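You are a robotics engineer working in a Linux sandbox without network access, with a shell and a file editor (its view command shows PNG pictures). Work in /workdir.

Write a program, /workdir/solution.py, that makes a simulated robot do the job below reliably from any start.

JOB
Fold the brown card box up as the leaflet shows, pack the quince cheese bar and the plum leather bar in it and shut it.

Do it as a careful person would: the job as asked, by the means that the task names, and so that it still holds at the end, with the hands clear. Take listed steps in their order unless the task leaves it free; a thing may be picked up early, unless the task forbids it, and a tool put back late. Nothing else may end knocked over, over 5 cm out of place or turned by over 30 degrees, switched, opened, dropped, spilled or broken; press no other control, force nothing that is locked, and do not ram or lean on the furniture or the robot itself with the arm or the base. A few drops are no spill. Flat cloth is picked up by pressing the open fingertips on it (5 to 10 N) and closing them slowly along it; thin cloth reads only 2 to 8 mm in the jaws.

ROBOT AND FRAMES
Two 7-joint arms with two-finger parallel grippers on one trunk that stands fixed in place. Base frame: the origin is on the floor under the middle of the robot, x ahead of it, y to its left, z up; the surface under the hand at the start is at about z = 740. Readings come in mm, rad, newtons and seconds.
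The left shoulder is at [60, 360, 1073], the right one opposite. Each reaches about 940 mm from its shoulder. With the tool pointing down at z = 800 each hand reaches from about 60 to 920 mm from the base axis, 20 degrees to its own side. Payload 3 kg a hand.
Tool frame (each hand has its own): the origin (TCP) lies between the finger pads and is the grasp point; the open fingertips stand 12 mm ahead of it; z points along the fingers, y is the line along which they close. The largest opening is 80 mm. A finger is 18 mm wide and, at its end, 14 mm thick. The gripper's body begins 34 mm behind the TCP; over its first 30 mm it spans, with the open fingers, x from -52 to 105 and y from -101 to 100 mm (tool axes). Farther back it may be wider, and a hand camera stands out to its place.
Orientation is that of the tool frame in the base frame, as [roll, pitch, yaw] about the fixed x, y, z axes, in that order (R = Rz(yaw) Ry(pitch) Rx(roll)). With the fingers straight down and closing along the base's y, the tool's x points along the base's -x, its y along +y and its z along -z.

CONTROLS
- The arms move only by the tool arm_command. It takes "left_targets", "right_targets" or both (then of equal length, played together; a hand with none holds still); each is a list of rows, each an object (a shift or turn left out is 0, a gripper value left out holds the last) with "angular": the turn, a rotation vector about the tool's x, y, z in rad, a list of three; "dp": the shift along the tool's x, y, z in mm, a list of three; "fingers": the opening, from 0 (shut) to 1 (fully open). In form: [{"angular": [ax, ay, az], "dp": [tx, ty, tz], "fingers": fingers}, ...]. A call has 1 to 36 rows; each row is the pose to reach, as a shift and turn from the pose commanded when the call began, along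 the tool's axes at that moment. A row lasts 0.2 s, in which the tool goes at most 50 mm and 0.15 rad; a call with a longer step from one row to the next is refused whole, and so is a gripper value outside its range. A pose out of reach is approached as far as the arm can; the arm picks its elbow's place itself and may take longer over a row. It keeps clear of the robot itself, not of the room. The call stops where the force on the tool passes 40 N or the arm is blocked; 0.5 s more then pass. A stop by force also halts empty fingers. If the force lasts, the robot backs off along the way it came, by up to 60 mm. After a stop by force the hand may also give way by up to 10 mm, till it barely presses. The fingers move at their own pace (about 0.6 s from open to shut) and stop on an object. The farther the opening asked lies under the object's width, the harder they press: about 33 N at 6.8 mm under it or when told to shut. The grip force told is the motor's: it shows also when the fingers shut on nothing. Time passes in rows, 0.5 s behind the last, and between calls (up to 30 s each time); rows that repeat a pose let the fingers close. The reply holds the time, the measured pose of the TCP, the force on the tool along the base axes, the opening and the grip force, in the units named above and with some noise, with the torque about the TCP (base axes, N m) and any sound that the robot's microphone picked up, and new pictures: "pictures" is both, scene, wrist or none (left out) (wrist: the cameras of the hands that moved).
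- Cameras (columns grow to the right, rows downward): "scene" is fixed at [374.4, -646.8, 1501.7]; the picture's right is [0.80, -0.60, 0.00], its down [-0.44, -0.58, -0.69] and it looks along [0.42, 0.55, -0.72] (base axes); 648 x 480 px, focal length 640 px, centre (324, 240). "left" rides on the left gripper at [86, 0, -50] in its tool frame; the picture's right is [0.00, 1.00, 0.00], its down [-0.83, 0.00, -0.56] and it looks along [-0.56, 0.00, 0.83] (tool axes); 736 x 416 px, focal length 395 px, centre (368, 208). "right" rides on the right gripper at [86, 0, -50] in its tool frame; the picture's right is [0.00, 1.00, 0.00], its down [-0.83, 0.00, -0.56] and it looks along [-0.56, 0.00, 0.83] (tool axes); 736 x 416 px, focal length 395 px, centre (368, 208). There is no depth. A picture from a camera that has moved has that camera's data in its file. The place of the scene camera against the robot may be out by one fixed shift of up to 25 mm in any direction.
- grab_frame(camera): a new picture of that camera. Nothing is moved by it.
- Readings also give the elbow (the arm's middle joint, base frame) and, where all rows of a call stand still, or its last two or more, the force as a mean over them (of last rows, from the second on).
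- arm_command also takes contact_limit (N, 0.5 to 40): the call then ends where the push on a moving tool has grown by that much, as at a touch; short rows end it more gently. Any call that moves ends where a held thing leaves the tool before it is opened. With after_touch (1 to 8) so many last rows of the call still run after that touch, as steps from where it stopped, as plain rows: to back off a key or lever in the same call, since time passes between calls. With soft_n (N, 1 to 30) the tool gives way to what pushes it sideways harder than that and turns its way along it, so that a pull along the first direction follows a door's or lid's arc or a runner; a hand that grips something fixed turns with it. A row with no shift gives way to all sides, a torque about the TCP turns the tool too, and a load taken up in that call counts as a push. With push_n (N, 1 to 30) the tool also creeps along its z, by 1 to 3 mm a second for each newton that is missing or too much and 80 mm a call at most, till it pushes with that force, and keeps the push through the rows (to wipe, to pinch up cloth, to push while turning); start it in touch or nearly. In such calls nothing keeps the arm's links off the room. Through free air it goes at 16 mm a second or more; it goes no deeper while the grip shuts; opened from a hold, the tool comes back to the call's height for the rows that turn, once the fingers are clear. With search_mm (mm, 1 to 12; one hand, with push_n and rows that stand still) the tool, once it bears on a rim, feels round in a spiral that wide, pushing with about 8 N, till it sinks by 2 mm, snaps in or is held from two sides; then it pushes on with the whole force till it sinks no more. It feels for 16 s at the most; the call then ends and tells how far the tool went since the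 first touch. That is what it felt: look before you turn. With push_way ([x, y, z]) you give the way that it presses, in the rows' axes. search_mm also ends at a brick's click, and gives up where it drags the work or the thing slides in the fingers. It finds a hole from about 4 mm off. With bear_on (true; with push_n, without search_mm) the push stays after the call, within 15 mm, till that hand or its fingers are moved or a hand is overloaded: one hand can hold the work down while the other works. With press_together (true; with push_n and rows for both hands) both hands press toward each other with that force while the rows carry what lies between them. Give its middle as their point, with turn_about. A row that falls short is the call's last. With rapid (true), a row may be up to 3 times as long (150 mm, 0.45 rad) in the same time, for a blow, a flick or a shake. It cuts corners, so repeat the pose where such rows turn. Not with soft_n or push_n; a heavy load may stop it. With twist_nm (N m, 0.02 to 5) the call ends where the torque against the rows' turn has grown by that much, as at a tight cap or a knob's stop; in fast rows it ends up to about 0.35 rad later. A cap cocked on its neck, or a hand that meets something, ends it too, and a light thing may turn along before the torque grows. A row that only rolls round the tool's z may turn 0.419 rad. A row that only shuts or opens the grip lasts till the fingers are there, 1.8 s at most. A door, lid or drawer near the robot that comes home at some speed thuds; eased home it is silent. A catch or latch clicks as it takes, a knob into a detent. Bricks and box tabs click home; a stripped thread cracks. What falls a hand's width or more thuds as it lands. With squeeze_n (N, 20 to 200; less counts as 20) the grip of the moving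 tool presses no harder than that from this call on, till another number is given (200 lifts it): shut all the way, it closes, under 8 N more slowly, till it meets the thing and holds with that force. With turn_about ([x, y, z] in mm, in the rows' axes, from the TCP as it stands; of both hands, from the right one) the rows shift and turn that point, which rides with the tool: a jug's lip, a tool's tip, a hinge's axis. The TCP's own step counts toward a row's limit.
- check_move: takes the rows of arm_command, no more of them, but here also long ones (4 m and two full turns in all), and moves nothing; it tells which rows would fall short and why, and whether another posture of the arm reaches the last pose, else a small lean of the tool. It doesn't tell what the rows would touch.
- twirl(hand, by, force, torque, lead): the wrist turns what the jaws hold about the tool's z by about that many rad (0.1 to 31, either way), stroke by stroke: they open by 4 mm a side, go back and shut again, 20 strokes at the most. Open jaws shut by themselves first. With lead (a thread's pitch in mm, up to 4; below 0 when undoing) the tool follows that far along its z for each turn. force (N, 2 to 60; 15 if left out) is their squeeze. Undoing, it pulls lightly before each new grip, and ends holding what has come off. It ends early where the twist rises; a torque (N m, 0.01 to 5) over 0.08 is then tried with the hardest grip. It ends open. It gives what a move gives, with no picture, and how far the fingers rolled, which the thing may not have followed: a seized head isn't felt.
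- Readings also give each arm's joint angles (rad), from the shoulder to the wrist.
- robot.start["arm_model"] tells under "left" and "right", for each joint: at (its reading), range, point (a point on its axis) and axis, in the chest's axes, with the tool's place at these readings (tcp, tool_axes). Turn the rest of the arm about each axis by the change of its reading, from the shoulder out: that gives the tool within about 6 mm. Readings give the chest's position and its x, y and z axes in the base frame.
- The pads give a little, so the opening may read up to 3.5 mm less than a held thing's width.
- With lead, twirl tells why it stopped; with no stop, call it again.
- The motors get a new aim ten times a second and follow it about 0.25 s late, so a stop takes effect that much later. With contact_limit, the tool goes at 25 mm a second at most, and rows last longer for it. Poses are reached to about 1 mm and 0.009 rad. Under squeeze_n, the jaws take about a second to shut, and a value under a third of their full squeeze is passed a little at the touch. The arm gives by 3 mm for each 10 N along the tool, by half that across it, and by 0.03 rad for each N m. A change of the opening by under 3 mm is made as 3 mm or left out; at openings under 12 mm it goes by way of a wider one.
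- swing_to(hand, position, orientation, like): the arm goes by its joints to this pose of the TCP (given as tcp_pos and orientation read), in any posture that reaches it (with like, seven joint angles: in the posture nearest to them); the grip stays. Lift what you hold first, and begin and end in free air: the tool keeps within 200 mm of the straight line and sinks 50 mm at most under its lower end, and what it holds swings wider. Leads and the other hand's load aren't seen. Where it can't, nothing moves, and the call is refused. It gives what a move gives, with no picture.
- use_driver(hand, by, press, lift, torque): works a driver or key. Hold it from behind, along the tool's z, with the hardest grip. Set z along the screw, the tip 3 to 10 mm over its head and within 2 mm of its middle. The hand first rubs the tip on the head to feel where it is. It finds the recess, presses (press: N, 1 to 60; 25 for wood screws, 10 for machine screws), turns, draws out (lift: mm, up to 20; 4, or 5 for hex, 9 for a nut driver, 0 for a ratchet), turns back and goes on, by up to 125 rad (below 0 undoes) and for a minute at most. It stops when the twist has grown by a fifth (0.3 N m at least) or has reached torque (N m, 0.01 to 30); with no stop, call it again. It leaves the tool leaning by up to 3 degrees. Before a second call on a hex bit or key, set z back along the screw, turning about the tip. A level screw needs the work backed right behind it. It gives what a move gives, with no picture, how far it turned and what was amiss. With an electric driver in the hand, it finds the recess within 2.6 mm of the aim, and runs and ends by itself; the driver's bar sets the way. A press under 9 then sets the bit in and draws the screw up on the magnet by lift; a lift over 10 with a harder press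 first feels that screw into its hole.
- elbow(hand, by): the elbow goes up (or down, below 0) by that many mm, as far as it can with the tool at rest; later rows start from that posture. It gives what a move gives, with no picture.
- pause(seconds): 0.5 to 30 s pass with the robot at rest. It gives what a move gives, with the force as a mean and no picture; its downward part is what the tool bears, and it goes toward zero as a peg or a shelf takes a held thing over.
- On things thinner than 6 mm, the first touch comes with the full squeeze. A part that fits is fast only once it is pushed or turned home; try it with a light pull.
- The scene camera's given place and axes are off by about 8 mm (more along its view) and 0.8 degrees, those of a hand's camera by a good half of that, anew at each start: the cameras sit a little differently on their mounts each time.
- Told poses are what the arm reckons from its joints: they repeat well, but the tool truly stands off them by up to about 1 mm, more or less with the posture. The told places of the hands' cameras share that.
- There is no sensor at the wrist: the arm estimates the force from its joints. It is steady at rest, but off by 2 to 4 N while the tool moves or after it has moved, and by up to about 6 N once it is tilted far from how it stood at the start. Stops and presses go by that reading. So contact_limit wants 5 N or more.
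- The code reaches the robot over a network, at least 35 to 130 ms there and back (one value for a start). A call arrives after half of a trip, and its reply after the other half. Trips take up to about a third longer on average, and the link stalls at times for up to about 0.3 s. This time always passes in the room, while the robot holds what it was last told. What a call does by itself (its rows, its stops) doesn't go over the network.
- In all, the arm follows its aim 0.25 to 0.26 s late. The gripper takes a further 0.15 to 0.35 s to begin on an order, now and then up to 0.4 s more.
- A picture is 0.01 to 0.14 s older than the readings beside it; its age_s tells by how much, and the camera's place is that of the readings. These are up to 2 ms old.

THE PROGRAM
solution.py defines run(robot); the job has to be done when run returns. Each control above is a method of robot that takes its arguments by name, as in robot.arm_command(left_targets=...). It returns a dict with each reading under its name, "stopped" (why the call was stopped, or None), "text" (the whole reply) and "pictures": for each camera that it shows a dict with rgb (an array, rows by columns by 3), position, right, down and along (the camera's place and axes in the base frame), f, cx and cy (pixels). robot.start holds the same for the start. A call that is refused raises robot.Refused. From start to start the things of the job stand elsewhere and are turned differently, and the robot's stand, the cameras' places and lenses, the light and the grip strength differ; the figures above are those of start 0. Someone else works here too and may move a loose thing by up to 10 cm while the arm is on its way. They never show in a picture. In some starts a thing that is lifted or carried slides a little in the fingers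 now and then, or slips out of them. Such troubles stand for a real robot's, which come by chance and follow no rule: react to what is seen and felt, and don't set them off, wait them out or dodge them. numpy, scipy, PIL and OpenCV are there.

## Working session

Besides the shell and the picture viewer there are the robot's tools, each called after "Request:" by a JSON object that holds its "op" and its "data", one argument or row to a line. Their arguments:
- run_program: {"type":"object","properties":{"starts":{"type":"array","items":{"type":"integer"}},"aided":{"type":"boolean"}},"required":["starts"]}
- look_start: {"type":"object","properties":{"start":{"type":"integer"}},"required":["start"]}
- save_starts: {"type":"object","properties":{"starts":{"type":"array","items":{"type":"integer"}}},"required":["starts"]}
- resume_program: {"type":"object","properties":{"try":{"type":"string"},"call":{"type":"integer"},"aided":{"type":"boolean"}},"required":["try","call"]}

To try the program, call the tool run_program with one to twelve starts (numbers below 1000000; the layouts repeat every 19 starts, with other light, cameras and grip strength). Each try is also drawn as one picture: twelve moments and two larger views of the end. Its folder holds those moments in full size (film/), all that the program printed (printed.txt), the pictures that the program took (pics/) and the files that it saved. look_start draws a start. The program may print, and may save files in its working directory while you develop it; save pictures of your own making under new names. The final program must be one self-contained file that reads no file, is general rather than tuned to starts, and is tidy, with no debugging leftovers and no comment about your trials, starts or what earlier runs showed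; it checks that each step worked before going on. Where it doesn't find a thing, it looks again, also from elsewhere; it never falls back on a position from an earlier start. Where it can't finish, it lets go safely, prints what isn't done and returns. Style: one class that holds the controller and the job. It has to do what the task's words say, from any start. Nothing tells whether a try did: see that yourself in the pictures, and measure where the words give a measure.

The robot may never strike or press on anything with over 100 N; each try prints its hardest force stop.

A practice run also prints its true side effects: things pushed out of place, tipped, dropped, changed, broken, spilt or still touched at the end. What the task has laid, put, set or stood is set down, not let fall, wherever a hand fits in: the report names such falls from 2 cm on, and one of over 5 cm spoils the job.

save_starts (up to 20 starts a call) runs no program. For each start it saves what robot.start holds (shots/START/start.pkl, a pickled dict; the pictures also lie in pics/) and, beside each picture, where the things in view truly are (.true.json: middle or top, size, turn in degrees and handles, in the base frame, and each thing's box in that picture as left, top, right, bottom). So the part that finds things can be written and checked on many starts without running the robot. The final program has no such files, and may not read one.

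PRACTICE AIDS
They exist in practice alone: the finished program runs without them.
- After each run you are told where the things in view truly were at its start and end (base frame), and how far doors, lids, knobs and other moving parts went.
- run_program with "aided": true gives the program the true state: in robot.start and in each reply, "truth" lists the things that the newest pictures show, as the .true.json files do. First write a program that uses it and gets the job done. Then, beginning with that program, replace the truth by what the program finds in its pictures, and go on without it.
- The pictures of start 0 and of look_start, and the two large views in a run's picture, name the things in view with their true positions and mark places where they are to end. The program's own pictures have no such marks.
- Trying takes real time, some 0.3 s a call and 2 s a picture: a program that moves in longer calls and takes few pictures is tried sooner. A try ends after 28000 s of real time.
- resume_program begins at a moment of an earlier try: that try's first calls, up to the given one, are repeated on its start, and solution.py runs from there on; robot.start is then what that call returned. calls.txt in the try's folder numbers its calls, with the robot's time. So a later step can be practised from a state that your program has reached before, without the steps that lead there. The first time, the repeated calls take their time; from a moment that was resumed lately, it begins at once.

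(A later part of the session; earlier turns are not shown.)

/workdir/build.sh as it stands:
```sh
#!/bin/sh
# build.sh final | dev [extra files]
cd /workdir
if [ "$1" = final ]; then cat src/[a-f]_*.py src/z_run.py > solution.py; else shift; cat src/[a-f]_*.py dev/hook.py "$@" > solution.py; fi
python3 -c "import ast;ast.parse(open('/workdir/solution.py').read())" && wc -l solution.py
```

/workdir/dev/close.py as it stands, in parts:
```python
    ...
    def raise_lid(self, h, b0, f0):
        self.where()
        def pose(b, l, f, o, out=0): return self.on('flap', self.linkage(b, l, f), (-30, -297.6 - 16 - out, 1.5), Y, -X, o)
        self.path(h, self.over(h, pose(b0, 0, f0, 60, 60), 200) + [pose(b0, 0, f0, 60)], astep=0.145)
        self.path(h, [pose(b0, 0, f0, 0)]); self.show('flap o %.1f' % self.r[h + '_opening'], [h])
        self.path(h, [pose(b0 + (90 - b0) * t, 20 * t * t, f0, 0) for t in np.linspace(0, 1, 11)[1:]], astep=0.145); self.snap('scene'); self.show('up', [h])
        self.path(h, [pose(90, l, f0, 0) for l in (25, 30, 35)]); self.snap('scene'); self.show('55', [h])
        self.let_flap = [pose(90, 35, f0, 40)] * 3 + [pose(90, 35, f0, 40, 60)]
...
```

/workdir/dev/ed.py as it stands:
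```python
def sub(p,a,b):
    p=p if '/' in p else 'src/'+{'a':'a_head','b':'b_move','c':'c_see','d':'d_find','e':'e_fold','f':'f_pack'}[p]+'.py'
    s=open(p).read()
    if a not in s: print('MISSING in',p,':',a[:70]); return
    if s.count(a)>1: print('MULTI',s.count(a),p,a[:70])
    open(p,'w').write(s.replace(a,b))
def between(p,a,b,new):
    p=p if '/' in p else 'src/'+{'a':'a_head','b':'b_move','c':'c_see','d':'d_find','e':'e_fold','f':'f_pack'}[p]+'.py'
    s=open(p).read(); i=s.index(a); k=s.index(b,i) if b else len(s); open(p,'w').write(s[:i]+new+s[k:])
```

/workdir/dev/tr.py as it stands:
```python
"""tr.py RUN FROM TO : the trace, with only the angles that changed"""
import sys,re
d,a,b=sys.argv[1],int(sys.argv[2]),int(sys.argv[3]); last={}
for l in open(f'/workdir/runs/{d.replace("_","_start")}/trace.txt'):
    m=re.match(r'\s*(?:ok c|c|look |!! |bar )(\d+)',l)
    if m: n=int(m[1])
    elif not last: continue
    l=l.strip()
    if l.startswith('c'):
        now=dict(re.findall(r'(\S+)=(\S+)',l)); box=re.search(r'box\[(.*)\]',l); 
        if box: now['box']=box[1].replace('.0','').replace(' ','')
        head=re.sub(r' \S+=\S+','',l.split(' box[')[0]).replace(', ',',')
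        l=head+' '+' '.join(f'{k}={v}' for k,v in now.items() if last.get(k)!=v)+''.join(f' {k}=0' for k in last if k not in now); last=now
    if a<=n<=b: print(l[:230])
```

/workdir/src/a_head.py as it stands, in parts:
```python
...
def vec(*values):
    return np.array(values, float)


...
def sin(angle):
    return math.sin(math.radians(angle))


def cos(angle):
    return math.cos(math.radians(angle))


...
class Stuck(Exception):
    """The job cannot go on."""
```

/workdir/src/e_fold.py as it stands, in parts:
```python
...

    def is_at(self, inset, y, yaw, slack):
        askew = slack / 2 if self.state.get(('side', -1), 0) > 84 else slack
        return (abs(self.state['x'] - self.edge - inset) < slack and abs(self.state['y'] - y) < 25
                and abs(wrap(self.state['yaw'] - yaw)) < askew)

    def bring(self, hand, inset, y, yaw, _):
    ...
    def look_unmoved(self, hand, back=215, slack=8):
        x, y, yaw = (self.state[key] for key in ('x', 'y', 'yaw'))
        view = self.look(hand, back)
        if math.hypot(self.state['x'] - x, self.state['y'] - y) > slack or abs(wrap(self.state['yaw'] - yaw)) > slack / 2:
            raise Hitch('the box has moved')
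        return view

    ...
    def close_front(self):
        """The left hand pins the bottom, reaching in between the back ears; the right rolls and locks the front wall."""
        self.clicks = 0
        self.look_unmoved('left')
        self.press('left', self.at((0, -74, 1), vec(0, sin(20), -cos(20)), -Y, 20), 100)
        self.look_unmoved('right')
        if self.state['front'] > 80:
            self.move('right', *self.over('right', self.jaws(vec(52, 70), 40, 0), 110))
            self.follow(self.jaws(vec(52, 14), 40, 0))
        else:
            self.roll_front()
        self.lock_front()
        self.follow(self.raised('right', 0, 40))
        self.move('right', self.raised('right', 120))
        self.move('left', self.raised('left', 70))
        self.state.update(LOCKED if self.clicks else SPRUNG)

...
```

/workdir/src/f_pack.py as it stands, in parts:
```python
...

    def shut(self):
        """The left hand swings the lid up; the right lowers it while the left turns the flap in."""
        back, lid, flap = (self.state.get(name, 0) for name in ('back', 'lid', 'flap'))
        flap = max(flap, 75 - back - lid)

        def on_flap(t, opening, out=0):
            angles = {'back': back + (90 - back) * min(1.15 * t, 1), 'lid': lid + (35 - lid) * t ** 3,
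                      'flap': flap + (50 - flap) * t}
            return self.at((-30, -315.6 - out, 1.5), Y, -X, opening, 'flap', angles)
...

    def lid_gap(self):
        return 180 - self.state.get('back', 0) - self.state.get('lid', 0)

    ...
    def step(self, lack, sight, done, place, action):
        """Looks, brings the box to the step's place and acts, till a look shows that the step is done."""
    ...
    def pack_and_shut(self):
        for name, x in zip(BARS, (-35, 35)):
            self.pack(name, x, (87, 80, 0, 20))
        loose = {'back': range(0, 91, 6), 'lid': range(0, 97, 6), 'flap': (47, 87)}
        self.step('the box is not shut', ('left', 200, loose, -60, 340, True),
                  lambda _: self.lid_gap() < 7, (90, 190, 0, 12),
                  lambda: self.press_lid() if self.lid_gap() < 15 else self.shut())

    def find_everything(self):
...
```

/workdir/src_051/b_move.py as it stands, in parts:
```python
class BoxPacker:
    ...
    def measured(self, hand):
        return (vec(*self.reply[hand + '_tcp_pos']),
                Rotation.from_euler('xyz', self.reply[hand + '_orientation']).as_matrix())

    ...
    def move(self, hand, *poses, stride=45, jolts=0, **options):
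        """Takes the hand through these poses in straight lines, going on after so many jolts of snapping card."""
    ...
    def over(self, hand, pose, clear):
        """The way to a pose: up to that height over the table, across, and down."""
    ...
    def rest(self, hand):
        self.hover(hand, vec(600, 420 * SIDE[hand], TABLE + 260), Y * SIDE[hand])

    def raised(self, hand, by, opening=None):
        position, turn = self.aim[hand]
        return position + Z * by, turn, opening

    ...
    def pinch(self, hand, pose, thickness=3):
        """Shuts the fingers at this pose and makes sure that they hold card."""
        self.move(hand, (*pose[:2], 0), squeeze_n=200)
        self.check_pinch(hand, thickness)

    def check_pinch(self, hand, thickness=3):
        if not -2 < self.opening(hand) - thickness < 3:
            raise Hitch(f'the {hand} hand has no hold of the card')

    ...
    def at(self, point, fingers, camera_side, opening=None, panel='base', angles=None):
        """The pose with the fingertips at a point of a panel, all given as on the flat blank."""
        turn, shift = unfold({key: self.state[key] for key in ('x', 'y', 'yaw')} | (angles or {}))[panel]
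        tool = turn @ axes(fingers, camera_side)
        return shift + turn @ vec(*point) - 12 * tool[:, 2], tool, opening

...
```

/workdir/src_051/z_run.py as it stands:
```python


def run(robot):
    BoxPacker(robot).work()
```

View /workdir/runs/051_start1027/film.png

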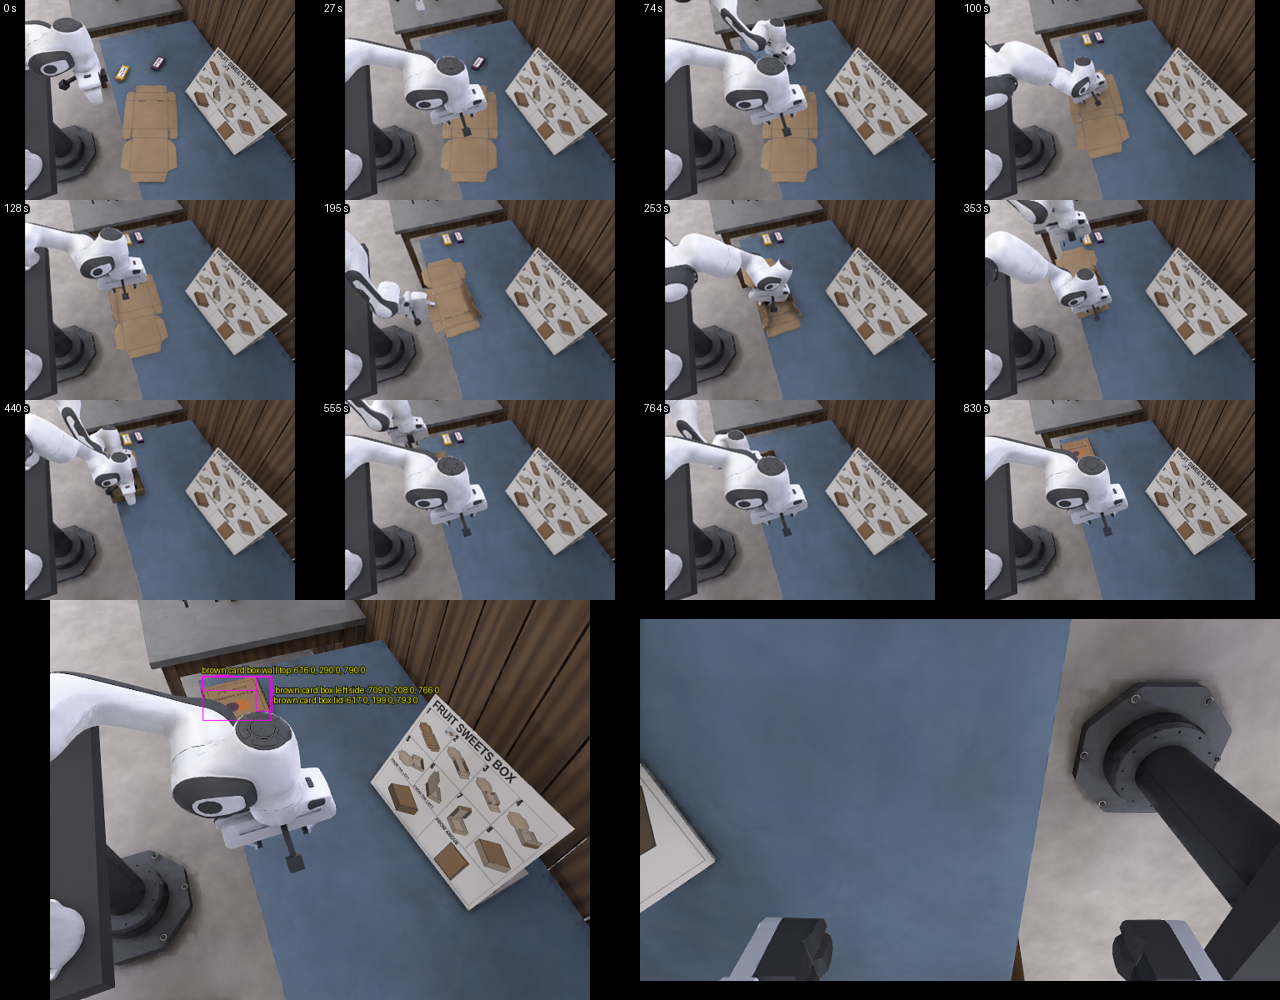

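```bash
cd /workdir; python3 dev/tr.py 051_1027 360 375 | cut -c1-170; echo; python3 dev/tr.py 051_1135 366 380 | cut -c1-170; for r in runs/051_start* runs/048_start*; do grep '  look' $r/trace.txt | tail -1 | grep "lid=" | sed 's/.*) //' | cut -c1-100; done
```

```text
c360 t803 l[616,325,822] o0.0 F[-1,1,0] q-0.1/0.4/0.6 e--=89.8 back=90.4 lid=70.1 e+-=89.8
c361 t805 l[616,287,807] o0.0 F[0,5,-1] q-0.0/0.4/0.5 e--=89.9 lid=67.6 e+-=89.9 flap=98.7 box=616,204,741,-179
c362 t806 r[647,137,808] o59.8 F[-3,-3,10] q0.0/0.6/0.6 e--=90.0 back=90.5 lid=68.0 e+-=90.0 flap=100.0 box=617,204,741,-179
c363 t807 r[647,137,806] o59.8 F[-4,-4,13] q0.0/0.6/0.6 e--=90.1 lid=68.7 e+-=90.1 flap=101.3 box=617,205,741,-179
c364 t808 r[648,138,804] o60.2 F[0,-1,14] q0.0/0.6/0.6 e--=90.0 lid=71.8 e+-=90.0 flap=105.5
c365 t809 r[648,139,800] o60.5 F[-2,-2,13] q0.0/0.6/0.6 lid=75.4 flap=108.7
c366 t810 r[648,138,796] o60.2 F[-2,-3,12] q0.0/0.6/0.6 e--=89.5 back=88.4 lid=82.8 e+-=89.5 flap=107.5
c367 t811 l[616,314,812] o0.0 F[-2,0,0] q-0.1/0.4/0.5 e--=89.6 back=89.4 lid=86.2 flap=92.6
c368 t812 r[647,139,792] o60.2 F[2,0,3] q0.0/0.6/0.6 e--=89.5 lid=86.3 box=617,206,741,-179
c369 t813 r[647,139,791] o60.2 F[0,-2,6] q-0.0/0.6/0.6 e--=89.6 lid=87.6 flap=91.8
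c370 t814 l[617,353,830] o0.0 F[0,-2,0] q-0.1/0.4/0.6 lid=87.9 flap=91.6
c371 t816 r[647,41,950] o59.8 F[0,1,1] q-0.1/0.6/0.8 s-=89.0 back=87.2 lid=90.3 flap=88.8
c372 t821 r[603,-421,1000] o80.1 F[0,2,-1] q-0.2/0.0/0.9 
c373 t825 l[503,142,1080] o79.4 F[-1,1,-1] q0.1/0.0/1.1 e--=89.4 e+-=89.4
look 374 l t825 sh0.98 (96 204 0.7) back=89 lid=89 flap=87 err x2.9 y-2.0 yaw-0.3 back1.7 lid-1.2 flap-1.8
ok c374 t825 box shut | back=87 lid=90 flap=89 e--=89 e+-=89
c375 t830 l[600,421,1000] o79.4 F[-2,0,-2] q-0.2/0.0/0.9 

c366 t814 l[620,277,806] o0.0 F[1,4,-2] q0.1/0.2/0.5 e--=89.6 back=90.0 lid=67.9 e+-=89.6 flap=101.7
c367 t816 r[648,126,809] o59.8 F[-6,-5,11] q-0.2/0.8/0.7 e--=90.0 back=90.5 lid=67.5 e+-=90.0 flap=102.7
c368 t817 r[648,127,808] o60.0 F[-6,-7,15] q-0.2/0.8/0.6 e--=90.1 back=90.6 lid=68.5 top=80.3 e+-=90.1 flap=104.4 box=619,197,741,179
c369 t818 r[648,128,804] o60.5 F[-4,-5,14] q-0.2/0.8/0.6 e--=90.0 back=90.5 lid=72.4 e+-=90.0 flap=108.6
c370 t819 r[648,128,798] o59.8 F[1,-4,8] q-0.2/0.8/0.6 e--=89.4 back=87.6 lid=82.5 e+-=89.4 flap=107.9
c371 t819 l[620,303,812] o0.0 F[1,-2,-1] q0.1/0.2/0.5 back=87.2 lid=86.6 flap=90.9 inner=98.7
c372 t820 r[647,129,795] o60.2 F[0,-2,3] q-0.2/0.8/0.6 back=87.7 flap=91.3
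c373 t821 r[647,129,791] o60.2 F[1,1,2] q-0.2/0.8/0.6 back=87.3 lid=90.6 flap=88.6
c374 t822 r[647,129,788] o60.3 F[1,-1,4] q-0.2/0.8/0.6 e--=89.6 back=87.6 lid=94.2 flap=85.6 w+=95.6
c375 t823 l[621,343,830] o0.0 F[0,0,-2] q0.1/0.3/0.6 e--=89.5 lid=94.3 flap=85.4
c376 t825 r[647,30,946] o60.0 F[2,0,-1] q-0.3/0.7/0.8 s-=89.5 back=87.5
c377 t829 r[599,-420,1001] o80.0 F[2,-1,2] q-0.5/0.0/0.9 
c378 t833 l[502,136,1080] o79.5 F[0,-1,-1] q0.3/0.1/1.1 
look 379 l t833 sh0.97 (102 195 -1.2) back=89 lid=90 flap=87 err x4.6 y-2.4 yaw-0.2 back1.6 lid-4.7 flap1.6 BAD
ok c379 t833 box shut | back=88 lid=94 flap=85 e--=90 e+-=89
c380 t839 l[600,420,1000] o79.5 F[0,-2,-1] q-0.1/0.0/0.9 
back=90 lid=89 flap=87 err x0.7 y-1.2 yaw0.2 back0.9 lid-4.0 flap0.0
back=89 lid=89 flap=87 err x2.9 y-2.0 yaw-0.3 back1.7 lid-1.2 flap-1.8
back=89 lid=90 flap=87 err x1.4 y-1.2 yaw0.7 back0.9 lid-3.3 flap0.1
back=90 lid=89 flap=87 err x1.6 y-3.4 yaw0.1 back2.5 lid-4.2 flap0.5
back=90 lid=88 flap=87 err x3.1 y-3.4 yaw-0.6 back1.4 lid-4.3 flap-0.2
back=89 lid=90 flap=87 err x1.7 y-1.9 yaw0.1 back1.2 lid-4.1 flap0.8
back=89 lid=90 flap=87 err x4.6 y-2.4 yaw-0.2 back1.6 lid-4.7 flap1.6 BAD
back=89 lid=90 flap=87 err x1.4 y-2.5 yaw0.3 back1.1 lid-3.8 flap1.2
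back=89 lid=89 flap=87 err x2.1 y-1.3 yaw-0.6 back0.3 lid-0.9 flap-2.9
back=90 lid=89 flap=87 err x2.5 y-0.6 yaw-0.6 back1.2 lid-3.5 flap-0.6
back=89 lid=89 flap=87 err x1.7 y-0.7 yaw-0.3 back0.0 lid-2.3 flap-1.6
back=89 lid=89 flap=87 err x1.5 y0.5 yaw-0.3 back0.7 lid-1.5 flap-2.0
back=88 lid=90 flap=87 err x1.8 y-0.3 yaw0.4 back1.0 lid-3.3 flap0.5
back=89 lid=89 flap=87 err x0.0 y-1.2 yaw0.1 back2.0 lid-5.1 flap1.2
back=89 lid=95 flap=47 err x2.5 y-1.1 yaw-0.3 back1.1 lid1.3 flap-39.0 BAD
back=89 lid=89 flap=87 err x-0.7 y-1.8 yaw1.1 back0.6 lid-2.5 flap-1.2
back=89 lid=89 flap=87 err x1.2 y1.1 yaw-0.6 back1.0 lid-4.0 flap0.7
back=89 lid=90 flap=87 err x1.3 y1.1 yaw-0.5 back0.8 lid-3.3 flap0.0
back=89 lid=97 flap=47 err x2.3 y0.5 yaw-0.9 back0.1 lid6.7 flap-42.2 BAD
back=89 lid=90 flap=87 err x2.9 y-0.7 yaw-0.1 back-0.1 lid-2.1 flap-1.5
back=89 lid=90 flap=87 err x0.5 y0.4 yaw0.4 back0.8 lid-3.3 flap0.2
back=90 lid=89 flap=87 err x0.8 y-0.9 yaw0.6 back0.8 lid-3.2 flap-1.3
```

```bash
cd /workdir; cat > /tmp/e6.py <<'EOF'
exec(open('dev/ed.py').read())
between('f','    def shut(self):','    def lid_gap(self):','''    def raise_lid(self):
        """The left hand swings the lid up over the tray by its flap, and keeps hold of it."""
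        back, lid, flap = (self.state.get(name, 0) for name in ('back', 'lid', 'flap'))
        flap = max(flap, 75 - back - lid)

        def pose(t, opening, out=0):
            angles = {'back': back + (90 - back) * min(1.15 * t, 1), 'lid': lid + (35 - lid) * t ** 3,
                      'flap': flap + (50 - flap) * t}
            return self.at((-30, -315.6 - out, 1.5), Y, -X, opening, 'flap', angles)

        self.move('left', *self.over('left', pose(0, 56, 55), 130 + 2 * back), pose(0, 56))
        self.pinch('left', pose(0, 0))
        self.move('left', *[pose(t, 0) for t in np.linspace(0, 1, 16)[1:]])
        self.check_pinch('left')
        self.state.update(back=86, lid=39, flap=52)

    def shut(self):
        """The right hand lowers the lid while the left turns the flap in behind the front wall."""
        def astride(gap):
            """One finger behind the back wall, the other on the lid, which is open by gap degrees."""
            along, up, closing = vec(cos(gap), sin(gap)), vec(-sin(gap), cos(gap)), vec(cos(25), sin(25))
            y, z = vec(-86.5, 49.7) + 56.9 * along + (1.5 + max(0, 14 * sin(gap - 25))) * up - 30 * closing
            return self.at((30, y, z), vec(0, sin(25), -cos(25)), -X, 60)

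        def guide(y, z):
            """The shut fingers' inner corner at this point."""
            return self.at((0, y + 9 * cos(10), z - 9 * sin(10)), vec(0, -sin(10), -cos(10)), Y, 0)

        def lower(gaps, enough):
            for gap in gaps:
                self.move('right', astride(gap), stride=2)
                if self.measured('right')[0][2] < astride(enough)[0][2]:
                    break

        self.lid_pressed = False
        if wide_open := self.lid_gap() > 55:
            self.raise_lid()
        else:
            self.rest('left')
        self.look_unmoved('right', 235, slack=20)
        position, turn, _ = astride(55)
        self.move('right', *self.over('right', (position + vec(0, -60, 10), turn, 60), 140), astride(55))
        if wide_open:
            grip, tool = self.aim['left']
            self.move('left', *[(grip, tool, 40)] * 3, (grip - 60 * tool[:, 2], tool, 40))
        self.move('right', *[astride(gap) for gap in (50, 45, 40, 35, 30, 25, 21, 17)], stride=4)
        if wide_open:
            self.move('left', (grip - 120 * tool[:, 2], tool, 40))
        self.move('left', *self.over('left', guide(150, 150), 150), guide(112, 72))
        self.move('left', guide(98, 70), guide(85, 62), guide(73, 57), stride=5)
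        lower((13, 10, 7, 4, 1), 9.5)
        self.move('left', guide(100, 62))
        lower((3, 0), 3)
        self.move('left', guide(140, 80))
        self.move('right', (self.aim['right'][0] + vec(0, -100, 160), turn, None))
        self.state.update(back=88, lid=91, flap=87)

    def press_lid(self):
        """Pushes the lid's free end down level with the walls."""
        self.move('left', *self.over('left', self.at((0, 55, 80), -Z, Y, 50), 120))
        self.move('left', *[self.at((0, 55, 49.5), -Z, Y)] * 2, stride=4)
        self.move('left', self.raised('left', 50))
        self.lid_pressed = True

''')
sub('f','''        loose = {'back': range(0, 91, 6), 'lid': range(0, 97, 6), 'flap': (47, 87)}
        self.step('the box is not shut', ('left', 200, loose, -60, 340, True),
                  lambda _: self.lid_gap() < 7, (90, 190, 0, 12),
                  lambda: self.press_lid() if self.lid_gap() < 15 else self.shut())
''','''        loose = {'back': range(0, 91, 6), 'lid': range(0, 97, 6), 'flap': (10, 47, 87)}
        self.step('the box is not shut', ('left', 200, loose, -60, 340, True),
                  lambda _: self.lid_pressed and self.lid_gap() < 7, (90, 190, 0, 12),
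                  lambda: self.press_lid() if self.lid_gap() < 9 else self.shut())
        if self.state['flap'] < 28:
            raise Stuck('the flap is not tucked in')
''')
sub('a','''        self.clicks = 0
''','''        self.clicks = 0
        self.lid_pressed = False
''')
sub('e','''    def is_at(self, inset, y, yaw, slack):
        askew''','''    def is_at(self, inset, y, yaw, slack):
        """Whether the box may stay where it is; under its lid it cannot be taken by a side any more."""
        if self.lid_gap() < 100:
            return True
        askew''')
EOF
python3 /tmp/e6.py; ./build.sh dev; cat dev/dry.py | head -50; python3 dev/dry.py 0 520 2>&1 | tail -3 | cut -c1-170; python3 dev/tr.py 051_1027 336 360 | cut -c1-140
```

```text
MISSING in src/a_head.py :         self.clicks = 0

1208 solution.py
"""dry run: kinematic fake + synthetic pictures drawn from the controller's own belief"""
import sys, os, json, numpy as np, cv2, time
sys.path.insert(0,'/workdir/dev'); import kin
os.makedirs('/tmp/dry',exist_ok=True); os.chdir('/tmp/dry')
G={}; exec(compile(open('/workdir/solution.py').read(),'solution.py','exec'),G); globals().update({k:v for k,v in G.items() if not k.startswith('__')})
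start=int(sys.argv[1]); E=float(sys.argv[2]); END=430
class F(kin.Fake):
    def reply(s,text=''):
        r=super().reply(text); r.pop('truth',None)
        for h in kin.ARM:
            if s.o[h]<1: r[h+"_opening"]=47.8 if s.sq==20 else 9.4 if "crease_back" in [f.name for f in __import__("traceback").extract_stack()] else 2.6
        if 'lock_front' in [f.name for f in __import__('traceback').extract_stack()]: r['text']+='\nclick click'
        return r
    sq=200
    def arm_command(s,**kw):
        s.sq=kw.get('squeeze_n',s.sq)
        for h in kin.ARM:
            last=np.zeros(3); lr=kin.Rot.identity()
            for w in kw.get(h+'_targets',[]):
                d=np.array(w['dp']); r=kin.Rot.from_rotvec(w['angular'])
                assert np.linalg.norm(d-last)<=50 and (lr.inv()*r).magnitude()<=.15,(w,last)
                last,lr=d,r
        import io,contextlib,traceback
        b=io.StringIO()
        with contextlib.redirect_stdout(b): r=super().arm_command(**kw)
        if b.getvalue(): print(b.getvalue().rstrip(),'<',' '.join(f.name for f in traceback.extract_stack()[-8:-4]))
        return r
    def grab_frame(s,camera):
        p,R=s.pose[camera]; j=s.job
        shot=dict(position=p+R@vec(86,0,-50),right=R@Y,down=R@vec(-.8275,0,-.5615),along=R@vec(-.5615,0,.8275),f=395.,cx=368.,cy=208.,hand=camera)
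        img=np.zeros((416,736,3),np.uint8); img[:]=(120,120,120)
        def poly(P,c):
            px,d=j.project(shot,np.array(P,float),{'n':0},depth=True)
            if d.min()>25: cv2.fillPoly(img,[np.round(px*16).astype(np.int32)],c,cv2.LINE_AA,shift=4)
        for x in np.arange(E,E+600,50):
            for y in np.arange(END,-800,-50): poly([(x,y,740),(x+51,y,740),(x+51,y-51,740),(x,y-51,740)],(90,120,150))
        st=j.state if j.edge else s.box
        fs=j.faces(st); fs.sort(key=lambda f:-np.linalg.norm(f.mean(0)-shot['position']))
        for f in fs:
            n=unit(np.cross(f[1]-f[0],f[-1]-f[0])); k=.75+.25*abs(n@unit(vec(.3,.4,.8)))
            poly(f,tuple(int(k*v) for v in (175,150,120)))
        for name,c in zip(BARS,((230,170,40),(120,50,130))):
            b=s.bars[name]=dict(j.bars.get(name,s.bars[name])) if getattr(j,'touched',0) else s.bars[name]
            P=vec(*[(x,y,z) for x in (-54.5,54.5) for y in (-23.5,23.5) for z in (1,20)])@spin(Z,b['yaw']).T+vec(b['x'],b['y'],740)
            px,d=j.project(shot,P,{'n':0},depth=True)
            if d.min()>25 and j.lid_gap()>20: cv2.fillConvexPoly(img,cv2.convexHull(np.round(px*16).astype(np.int32)),c,cv2.LINE_AA,shift=4)
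        s.n+=1; cv2.imwrite('%03d.png'%s.n,img[...,::-1])
        del shot['hand']; return {'pictures':{camera:dict(shot,rgb=img)}}
f=F(start); T={t['name']:t for t in f.truth}; f.start.pop('truth')
b=T['brown card box']; f.box={'x':b['centre'][0],'y':b['centre'][1],'yaw':wrap(b['yaw']-180)}
    lambda _: self.lid_pressed and self.lid_gap() < 7, (90, 190, 0, 12),
              ^^^^^^^^^^^^^^^^
AttributeError: 'D' object has no attribute 'lid_pressed'
c336 t748 l[656,78,762] o47.9 F[-2,0,4] q-0.2/0.3/0.6 
c337 t749 l[656,78,761] o54.9 F[0,-1,2] q-0.2/0.3/0.6 s+=90.1 box=619,84,741,-180
c338 t750 l[655,78,840] o54.9 F[-1,0,1] q-0.3/0.2/0.7 
look 339 r t750 sh0.94 (96 83 0.2)  err x0.8 y-1.4 yaw0.2
c340 t753 l[611,99,949] o79.8 F[-1,0,-2] q-0.5/0.2/0.9 
bar 341 p (659 77 90) misfit 0.6 err 2.9 -1.1 0.1
c342 t756 r[600,-420,1000] o80.1 F[0,2,-2] q-0.3/0.0/0.9 
c343 t758 l[506,22,1080] o79.8 F[-2,1,1] q-0.5/0.0/1.1 
look 344 l t758 sh0.99 (97 82 0.3) back=1 lid=3 flap=46 err x2.1 y-2.0 yaw0.3 back-3.0 lid3.6 flap-0.4
c345 t764 l[529,32,778] o33.6 F[-2,0,0] q-0.2/0.3/0.4 
c346 t765 l[529,32,777] o2.8 F[-1,0,0] q-0.2/0.3/0.4 s-=88.8 w-=94.2 back=3.6 box=620,84,742,-180
c347 t766 l[522,141,777] o2.8 F[-2,2,0] q-0.2/0.3/0.3 box=613,193,742,-180
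c348 t768 l[522,141,777] o33.9 F[-2,2,1] q-0.2/0.3/0.3 box=613,192,741,-180
c349 t769 l[521,141,829] o33.9 F[-2,0,0] q-0.3/0.2/0.4 
c350 t772 l[500,130,1080] o79.8 F[-1,0,0] q-0.3/-0.1/1.1 
look 351 l t772 sh1.00 (92 191 0.1) back=-0 lid=4 flap=46 err x3.2 y-1.4 yaw0.1 back-3.8 lid4.7 flap-0.8
c352 t777 l[586,-115,780] o55.6 F[-2,1,0] q-0.2/-0.0/1.1 
c353 t779 l[585,-114,779] o2.8 F[-1,1,1] q-0.2/-0.0/1.1 e--=83.2 back=5.1 e+-=83.3 flap=70.5 box=614,188,741,-180
c354 t783 l[586,228,927] o2.8 F[-4,2,2] q0.0/1.4/1.5 e--=89.6 back=90.0 lid=34.1 flap=51.0 box=616,202,741,180
c355 t787 r[616,42,970] o80.1 F[-1,0,0] q0.0/-0.0/1.0 e--=89.5 back=88.6 lid=36.0 flap=50.4 box=616,202,741,-180
look 356 r t787 sh0.98 (93 202 -0.2)  err x0.8 y-0.2 yaw-0.2
c357 t791 r[646,108,839] o59.8 F[0,-2,1] q0.0/0.6/0.6 e--=89.6 back=90.0 lid=34.5 e+-=89.6 s+=89.5 flap=50.5
c358 t793 l[586,299,930] o39.9 F[-3,1,-1] q-0.0/1.3/1.7 e--=90.0 back=90.5 lid=33.4 e+-=90.0 flap=47.5
c359 t796 r[646,137,806] o59.8 F[1,0,4] q0.0/0.6/0.6 lid=70.5 box=616,204,741,-180
c360 t803 l[616,325,822] o0.0 F[-1,1,0] q-0.1/0.4/0.6 e--=89.8 back=90.4 lid=70.1 e+-=89.8
```

```bash
cd /workdir && ls && wc -l src/*.py && cat src/a_head.py
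```

```text
build.sh
dev
pics
runs
shots
solution.py
src
src_041
src_044
src_045
src_048
src_051
start0
  130 src/a_head.py
  177 src/b_move.py
  148 src/c_see.py
  140 src/d_find.py
  272 src/e_fold.py
  259 src/f_pack.py
    4 src/z_run.py
 1130 total
"""Folds a roll-end mailer box from its flat blank, packs two fruit bars in it and shuts it.

Box frame: the origin lies under the middle of the box's bottom, y points to the front wall.
Lengths are in mm, angles in degrees. A pose is (TCP position, tool axes, opening or None).
"""
import contextlib
import itertools
import math
import re

import cv2
import numpy as np
from scipy.optimize import least_squares
from scipy.spatial.transform import Rotation

X, Y, Z = np.eye(3)
DOWN = np.diag([-1., 1., -1.])
TABLE = 740.
SIDE = {'left': 1, 'right': -1}
OTHER = {'left': 'right', 'right': 'left'}
BARS = ('quince cheese bar', 'plum leather bar')
LOCKED = {'front': 90, 'top': 82, 'inner': 97, ('ear', -1, 1): 90, ('ear', 1, 1): 90, ('side', -1): 89, ('side', 1): 90}
SPRUNG = {'front': 52, 'top': 50, 'inner': 55}


def vec(*values):
    return np.array(values, float)


def unit(v):
    return v / np.linalg.norm(v)


def sin(angle):
    return math.sin(math.radians(angle))


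def cos(angle):
    return math.cos(math.radians(angle))


def wrap(angle, period=360):
    return (angle + period / 2) % period - period / 2


def spin(axis, angle):
    return cv2.Rodrigues(axis * math.radians(angle))[0]


def axes(z, x):
    z = unit(z)
    x = unit(x - z * (x @ z))
    return np.column_stack([x, np.cross(z, x), z])


def blank():
    """The panels, parents first: (parent, point on the crease, way out from it, flat outline)."""
    def strip(parent, way, half):
        return parent, vec(0, half[0][1], 1.5), way * Y, half + [(-x, y) for x, y in half[::-1]]

    def flank(parent, s, half):
        return parent, vec(s * half[0][0], 0, 1.5), s * X, [(s * x, y) for x, y in half]

    panels = {
        'base': strip(None, 0, [(91.5, -86.5), (91.5, 86.5)]),
        'front': strip('base', 1, [(92.7, 86.5), (92.7, 134.6)]),
        'top': strip('front', 1, [(88.3, 134.6), (88.3, 141.2)]),
        'inner': strip('top', 1, [(88, 141.2), (85.5, 186.3), (67, 186.3), (66, 190), (35, 190), (34, 186.3)]),
        'back': strip('base', -1, [(91, -86.5), (91, -134.7)]),
        'lid': strip('back', -1, [(87, -134.7), (87, -297.6)]),
        'flap': strip('lid', -1, [(82, -297.6), (70.5, -336.5)])}
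    for s in (-1, 1):
        panels['side', s] = flank('base', s, [(91.5, -83.2), (139, -83.2), (139, 83.2), (91.5, 83.2)])
        panels['wing', s] = flank('lid', s, [(87, -141), (100, -145), (111, -154), (120, -167), (126.7, -184),
                                             (126.7, -275), (87, -290)])
        for e, tip in ((1, 141.5), (-1, 137.5)):
            outline = [(93.5, 83.2), (93.5, tip), (127.3, tip), (137.3, tip - 20), (137.3, 83.2)]
            panels['ear', s, e] = ('side', s), vec(0, e * 83.2, 1.5), e * Y, [(s * x, e * y) for x, y in outline]
    return panels


def rim_samples():
    """Points along all outlines: their panel's number, their flat place and their direction."""
    rows = []
    for number, (_, _, _, outline) in enumerate(PANELS.values()):
        corners = np.array(outline, float)
        for a, b in zip(corners, np.roll(corners, -1, 0)):
            count = int(np.linalg.norm(b - a) / 5)
            rows += [(number, *(a + (b - a) * (k + .5) / count), 0, *unit(b - a), 0) for k in range(count)]
    rows = np.array(rows)
    return rows[:, 0].astype(int), rows[:, 1:4], rows[:, 4:]


PANELS = blank()
RIM_PANEL, RIM_POINT, RIM_WAY = rim_samples()


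def unfold(box):
    """Turn and shift that take each flat panel to its place in the base frame."""
    placed = {'base': (spin(Z, box['yaw']), vec(box['x'], box['y'], TABLE))}
    for name, (parent, hinge, out, _) in PANELS.items():
        if parent:
            turn, shift = placed[parent]
            fold = spin(vec(out[1], -out[0], 0), box.get(name, 0))
            placed[name] = turn @ fold, shift + turn @ (hinge - fold @ hinge)
    return placed


def carried(box, numbers, points):
    """Where these flat points of these panels are in the base frame."""
    turns, shifts = map(np.array, zip(*unfold(box).values()))
    return np.einsum('nij,nj->ni', turns[numbers], points) + shifts[numbers]


def sample(image, pixels):
    pixels = pixels.astype(np.float32)
    return cv2.remap(image, pixels[..., 0], pixels[..., 1], cv2.INTER_LINEAR)


class Hitch(Exception):
    """A move or a grip did not go as planned; the step is tried again."""


class OutOfReach(Hitch):
    """The arm could not follow a move."""


class Stuck(Exception):
    """The job cannot go on."""
```

```bash
cd /workdir && cat src/f_pack.py src/z_run.py && cat build.sh && cat dev/ed.py
```

```text
    # ------------------------------------------------------------------ the bars

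    def rake(self, bar):
        """Draws a bar that lies too far off for an upright grip toward the left arm, with a fingertip on it."""
        point = vec(bar['x'], bar['y'], 0)
        left_line = self.reach('left', point)
        hand = min(SIDE, key=lambda hand: np.linalg.norm(self.reach(hand, point)))
        line = self.reach(hand, point)
        tilt = np.interp(np.linalg.norm(line), (780, 815, 845, 865, 885), (0, 10, 20, 30, 38))
        turn = axes(unit(line) * sin(tilt) - Z * cos(tilt), vec(cos(15), -sin(15), 0))
        start = point - 4 * unit(line) + Z * (TABLE + 16.5 + abs(turn[2, :2]) @ (9, 14)) - 12 * turn[:, 2]
        end = start - unit(left_line) * (np.linalg.norm(left_line) - 725)
        self.rest(OTHER[hand])
        self.move(hand, *self.over(hand, (start + 50 * Z - 60 * unit(line), turn, 0), 170), (start + 10 * Z, turn, 0))
        self.move(hand, (start, turn, 0), (start, turn, 0), stride=5)
        self.move(hand, (end, turn, 0), stride=12)
        self.move(hand, self.raised(hand, 50))
        bar['x'], bar['y'] = end[:2] + 12 * turn[:2, 2]

    def in_box(self, bar):
        """A bar's x and y in the box frame."""
        return (spin(Z, -self.state['yaw']) @ vec(bar['x'] - self.state['x'], bar['y'] - self.state['y'], 0))[:2]

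    def carry_bar(self, name, goal, clear):
        """Takes a bar up by that much and sets it down where goal() tells."""
        hand, bar = 'left', self.bars[name]

        def pose(place, up, opening):
            level = 3 * (max(abs(self.in_box(place))) < 85)
            heading = wrap(place['yaw'] + 60, 180) - 60
            return vec(place['x'], place['y'], TABLE + level + 20 + up), spin(Z, heading) @ DOWN, opening

        def set_down(place):
            self.move(hand, *self.over(hand, pose(place, 9, 0), 20 + clear), squeeze_n=20)
            with contextlib.suppress(Hitch):
                self.move(hand, pose(place, 0, 0), stride=3, contact_limit=10)
            self.move(hand, self.raised(hand, 0, 55))
            self.move(hand, pose(place, 80, 55), squeeze_n=200)
            self.bars[name] = dict(place)

        wide = 58 if max(abs(self.in_box(bar))) < 85 else 70
        self.move(hand, *self.over(hand, pose(bar, 22, wide), 120))
        self.move(hand, pose(bar, 0, wide), stride=4, contact_limit=8)
        self.move(hand, pose(bar, 0, 0), squeeze_n=20)
        if not 43 < self.opening(hand) < 53:
            raise Hitch(f'the {name} is not in the fingers')
        try:
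            place = goal()
            self.move(hand, *self.over(hand, pose(place, clear - 3, 0), 20 + clear), squeeze_n=20)
            place = goal()
            if np.linalg.norm(self.reach(hand, (place['x'], place['y']))) > 785:
                raise Hitch(f'the place for the {name} is out of reach')
            set_down(place)
        except Hitch:
            self.bars[name] = dict(bar, x=self.aim[hand][0][0], y=self.aim[hand][0][1])
            if self.opening(hand) > 40 and self.reply[hand + '_finger_force'] > 8:
                set_down(bar)
            raise

    def put_bar(self, name, goal, slack, clear):
        """Brings a bar to where goal() tells, within this slack across and along it."""
        for _ in range(8):
            try:
                place, bar = goal(), self.find_bar(name)
                off = spin(Z, -place['yaw']) @ vec(bar['x'] - place['x'], bar['y'] - place['y'], 0)
                if (abs(off[1]) < slack and abs(off[0]) < 1.6 * slack and bar['misfit'] < 2.5
                        and abs(wrap(bar['yaw'] - place['yaw'], 180)) < slack):
                    return
                if np.linalg.norm(self.reach('left', (bar['x'], bar['y']))) > 790:
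                    self.rake(bar)
                else:
                    self.carry_bar(name, goal, clear)
            except Hitch as trouble:
                print(f'Moving the {name}:', trouble)
                self.withdraw()
        raise Stuck(f'the {name} is not in its place')

    def park_bars(self):
        """Lays the bars side by side beyond the room that the folding needs."""
        spots = [{'x': self.edge + inset, 'y': min(self.table_end - 68, 325), 'yaw': 90} for inset in (178, 263)]
        for name in BARS:
            if name not in self.bars:
                self.find_bar(name)
        names = sorted(BARS, key=lambda name: np.linalg.norm(self.reach('left', (self.bars[name]['x'], self.bars[name]['y']))))
        second = self.bars[names[1]]
        spots.sort(key=lambda spot: -math.hypot(spot['x'] - second['x'], spot['y'] - second['y']))
        for name, spot in zip(names, spots):
            self.put_bar(name, lambda: spot, 15, 26)

    def pack(self, name, x, place):
        def goal():
            self.look('right', 400)
            middle = self.at((x, -5, 0), -Z, Y)[0]
            return {'x': middle[0], 'y': middle[1], 'yaw': self.state['yaw'] + 90}

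        self.step('the box is not ready for packing', ('right', 400), lambda _: self.is_at(*place), place, None)
        self.put_bar(name, goal, 8, 62)

    # ------------------------------------------------------------------ shutting

    def raise_lid(self):
        """The left hand swings the lid up over the tray by its flap, and keeps hold of it."""
        back, lid, flap = (self.state.get(name, 0) for name in ('back', 'lid', 'flap'))
        flap = max(flap, 75 - back - lid)

        def pose(t, opening, out=0):
            angles = {'back': back + (90 - back) * min(1.15 * t, 1), 'lid': lid + (35 - lid) * t ** 3,
                      'flap': flap + (50 - flap) * t}
            return self.at((-30, -315.6 - out, 1.5), Y, -X, opening, 'flap', angles)

        self.move('left', *self.over('left', pose(0, 56, 55), 130 + 2 * back), pose(0, 56))
        self.pinch('left', pose(0, 0))
        self.move('left', *[pose(t, 0) for t in np.linspace(0, 1, 16)[1:]])
        self.check_pinch('left')
        self.state.update(back=86, lid=39, flap=52)

    def shut(self):
        """The right hand lowers the lid while the left turns the flap in behind the front wall."""
        def astride(gap):
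            """One finger behind the back wall, the other on the lid, which is open by gap degrees."""
            along, up, closing = vec(cos(gap), sin(gap)), vec(-sin(gap), cos(gap)), vec(cos(25), sin(25))
            y, z = vec(-86.5, 49.7) + 56.9 * along + (1.5 + max(0, 14 * sin(gap - 25))) * up - 30 * closing
            return self.at((30, y, z), vec(0, sin(25), -cos(25)), -X, 60)

        def guide(y, z):
            """The shut fingers' inner corner at this point."""
            return self.at((0, y + 9 * cos(10), z - 9 * sin(10)), vec(0, -sin(10), -cos(10)), Y, 0)

        def lower(gaps, enough):
            for gap in gaps:
                self.move('right', astride(gap), stride=2)
                if self.measured('right')[0][2] < astride(enough)[0][2]:
                    break

        self.lid_pressed = False
        if wide_open := self.lid_gap() > 55:
            self.raise_lid()
        else:
            self.rest('left')
        self.look_unmoved('right', 235, slack=20)
        position, turn, _ = astride(55)
        self.move('right', *self.over('right', (position + vec(0, -60, 10), turn, 60), 140), astride(55))
        if wide_open:
            grip, tool = self.aim['left']
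            self.move('left', *[(grip, tool, 40)] * 3, (grip - 60 * tool[:, 2], tool, 40))
        self.move('right', *[astride(gap) for gap in (50, 45, 40, 35, 30, 25, 21, 17)], stride=4)
        if wide_open:
            self.move('left', (grip - 120 * tool[:, 2], tool, 40))
        self.move('left', *self.over('left', guide(150, 150), 150), guide(112, 72))
        self.move('left', guide(98, 70), guide(85, 62), guide(73, 57), stride=5)
        lower((13, 10, 7, 4, 1), 9.5)
        self.move('left', guide(100, 62))
        lower((3, 0), 3)
        self.move('left', guide(140, 80))
        self.move('right', (self.aim['right'][0] + vec(0, -100, 160), turn, None))
        self.state.update(back=88, lid=91, flap=87)

    def press_lid(self):
        """Pushes the lid's free end down level with the walls."""
        self.move('left', *self.over('left', self.at((0, 55, 80), -Z, Y, 50), 120))
        self.move('left', *[self.at((0, 55, 49.5), -Z, Y)] * 2, stride=4)
        self.move('left', self.raised('left', 50))
        self.lid_pressed = True

    def lid_gap(self):
        return 180 - self.state.get('back', 0) - self.state.get('lid', 0)

    # ------------------------------------------------------------------ the job

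    def step(self, lack, sight, done, place, action):
        """Looks, brings the box to the step's place and acts, till a look shows that the step is done."""
        hand, tries = sight[0], 7
        for _ in range(22):
            try:
                self.rest(OTHER[hand])
                if done(self.look(*sight)):
                    return
                if not tries:
                    break
                if self.is_at(*place):
                    tries -= 1
                    action()
                else:
                    self.bring(hand, *place)
            except Hitch as trouble:
                print(f'While {lack}:', trouble)
                self.withdraw(hand)
        raise Stuck(lack)

    def stand_up(self, hand, name, place):
        """Bends a side or wing at the table's edge and presses it over, farther each time, till it stays upright."""
        y, grip, least, first_aim = (0, 22, 86.3, 148) if name[0] == 'side' else (-232, 18, 90, 153)
        sight = hand, 190 - y, {name: range(0, 103, 3)}, 30 * name[1]
        aims = itertools.count(first_aim, 2)
        self.step(f'a {name[0]} is not bent', sight, lambda _: self.state[name] > 40, place,
                  lambda: self.bend_up(hand, name, y, grip))
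        self.step(f'a {name[0]} does not stand', sight, lambda _: self.state[name] > least, (*place[:3], 24),
                  lambda: self.press_over(hand, name, y, min(next(aims), self.state[name] + 85)))

    def fold_tray(self):
        self.stand_up('right', ('side', -1), (87, -140, -5, 10))
        self.stand_up('right', ('side', 1), (87, -180, -180, 10))
        place = 66, -60, -180, 6
        for hand, e in (('right', 1), ('left', -1)):
            self.step('the ears are not folded in', (hand, 215), lambda view: not self.open_ears(view, e), place,
                      lambda: self.fold_ears(hand, e))
        self.step('the front wall is not raised', ('right', 240, {'front': range(0, 91, 3)}),
                  lambda _: self.state['front'] > 19, (66, -60, -180, 4), lambda: self.lift('right', 'front', 78.5, 121.5, 58, 30))
        loose = {'front': range(15, 94, 3), 'top': (0, 50), 'inner': (0, 28, 55)}
        self.step('the front wall is not locked', ('right', 215, loose),
                  lambda _: self.state['front'] > 80 and self.clicks, (66, -60, -180, 12), self.close_front)
        self.state.update(LOCKED)

    def fold_lid(self):
        sight, place = ('left', 330, {'back': range(0, 61, 3)}), (66, -60, -180, 20)
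        self.step('the back wall is not raised', sight, lambda _: self.state['back'] > 14, place, self.crease_back)
        self.step('the lid does not lie flat', sight, lambda _: self.state['back'] < 3, place, self.lay_lid_down)
        self.step('the flap is not bent', ('left', 410, {'flap': range(0, 76, 3)}), lambda _: self.state['flap'] > 38,
                  (49, -125, -180, 4), lambda: self.lift('left', 'flap', 61, -321.6, 88, 50))
        self.state.update(back=3.7, lid=-1)
        self.stand_up('left', ('wing', 1), (87, -125, -180, 10))
        self.stand_up('right', ('wing', -1), (87, 80, 0, 10))

    def pack_and_shut(self):
        for name, x in zip(BARS, (-35, 35)):
            self.pack(name, x, (87, 80, 0, 20))
        loose = {'back': range(0, 91, 6), 'lid': range(0, 97, 6), 'flap': (10, 47, 87)}
        self.step('the box is not shut', ('left', 200, loose, -60, 340, True),
                  lambda _: self.lid_pressed and self.lid_gap() < 7, (90, 190, 0, 12),
                  lambda: self.press_lid() if self.lid_gap() < 9 else self.shut())
        if self.state['flap'] < 28:
            raise Stuck('the flap is not tucked in')

    def find_everything(self):
        for first_y, least in ((-280, .8), (-140, .7), (-400, .5)):
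            try:
                return self.survey(first_y, least)
            except Hitch as trouble:
                print('While looking round:', trouble)
        raise Stuck('the flat box cannot be found')

    def work(self):
        stages = [('finding the things', self.find_everything), ('making room', self.park_bars),
                  ('folding the tray', self.fold_tray), ('folding the lid', self.fold_lid),
                  ('packing and shutting', self.pack_and_shut)]
        try:
            while stages:
                stages[0][1]()
                stages.pop(0)
            print('The box is folded, packed and shut.')
        except (Stuck, Hitch) as trouble:
            print(f'Given up: {trouble}. Not done:', ', '.join(name for name, _ in stages))
            self.withdraw()
        for hand in SIDE:
            try:
                self.rest(hand)
            except (Stuck, Hitch) as trouble:
                print('While clearing the hands,', trouble)


def run(robot):
    BoxPacker(robot).work()
#!/bin/sh
# build.sh final | dev [extra files]
cd /workdir
if [ "$1" = final ]; then cat src/[a-f]_*.py src/z_run.py > solution.py; else shift; cat src/[a-f]_*.py dev/hook.py "$@" > solution.py; fi
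python3 -c "import ast;ast.parse(open('/workdir/solution.py').read())" && wc -l solution.py
def sub(p,a,b):
    p=p if '/' in p else 'src/'+{'a':'a_head','b':'b_move','c':'c_see','d':'d_find','e':'e_fold','f':'f_pack'}[p]+'.py'
    s=open(p).read()
    if a not in s: print('MISSING in',p,':',a[:70]); return
    if s.count(a)>1: print('MULTI',s.count(a),p,a[:70])
    open(p,'w').write(s.replace(a,b))
def between(p,a,b,new):
    p=p if '/' in p else 'src/'+{'a':'a_head','b':'b_move','c':'c_see','d':'d_find','e':'e_fold','f':'f_pack'}[p]+'.py'
    s=open(p).read(); i=s.index(a); k=s.index(b,i) if b else len(s); open(p,'w').write(s[:i]+new+s[k:])
```

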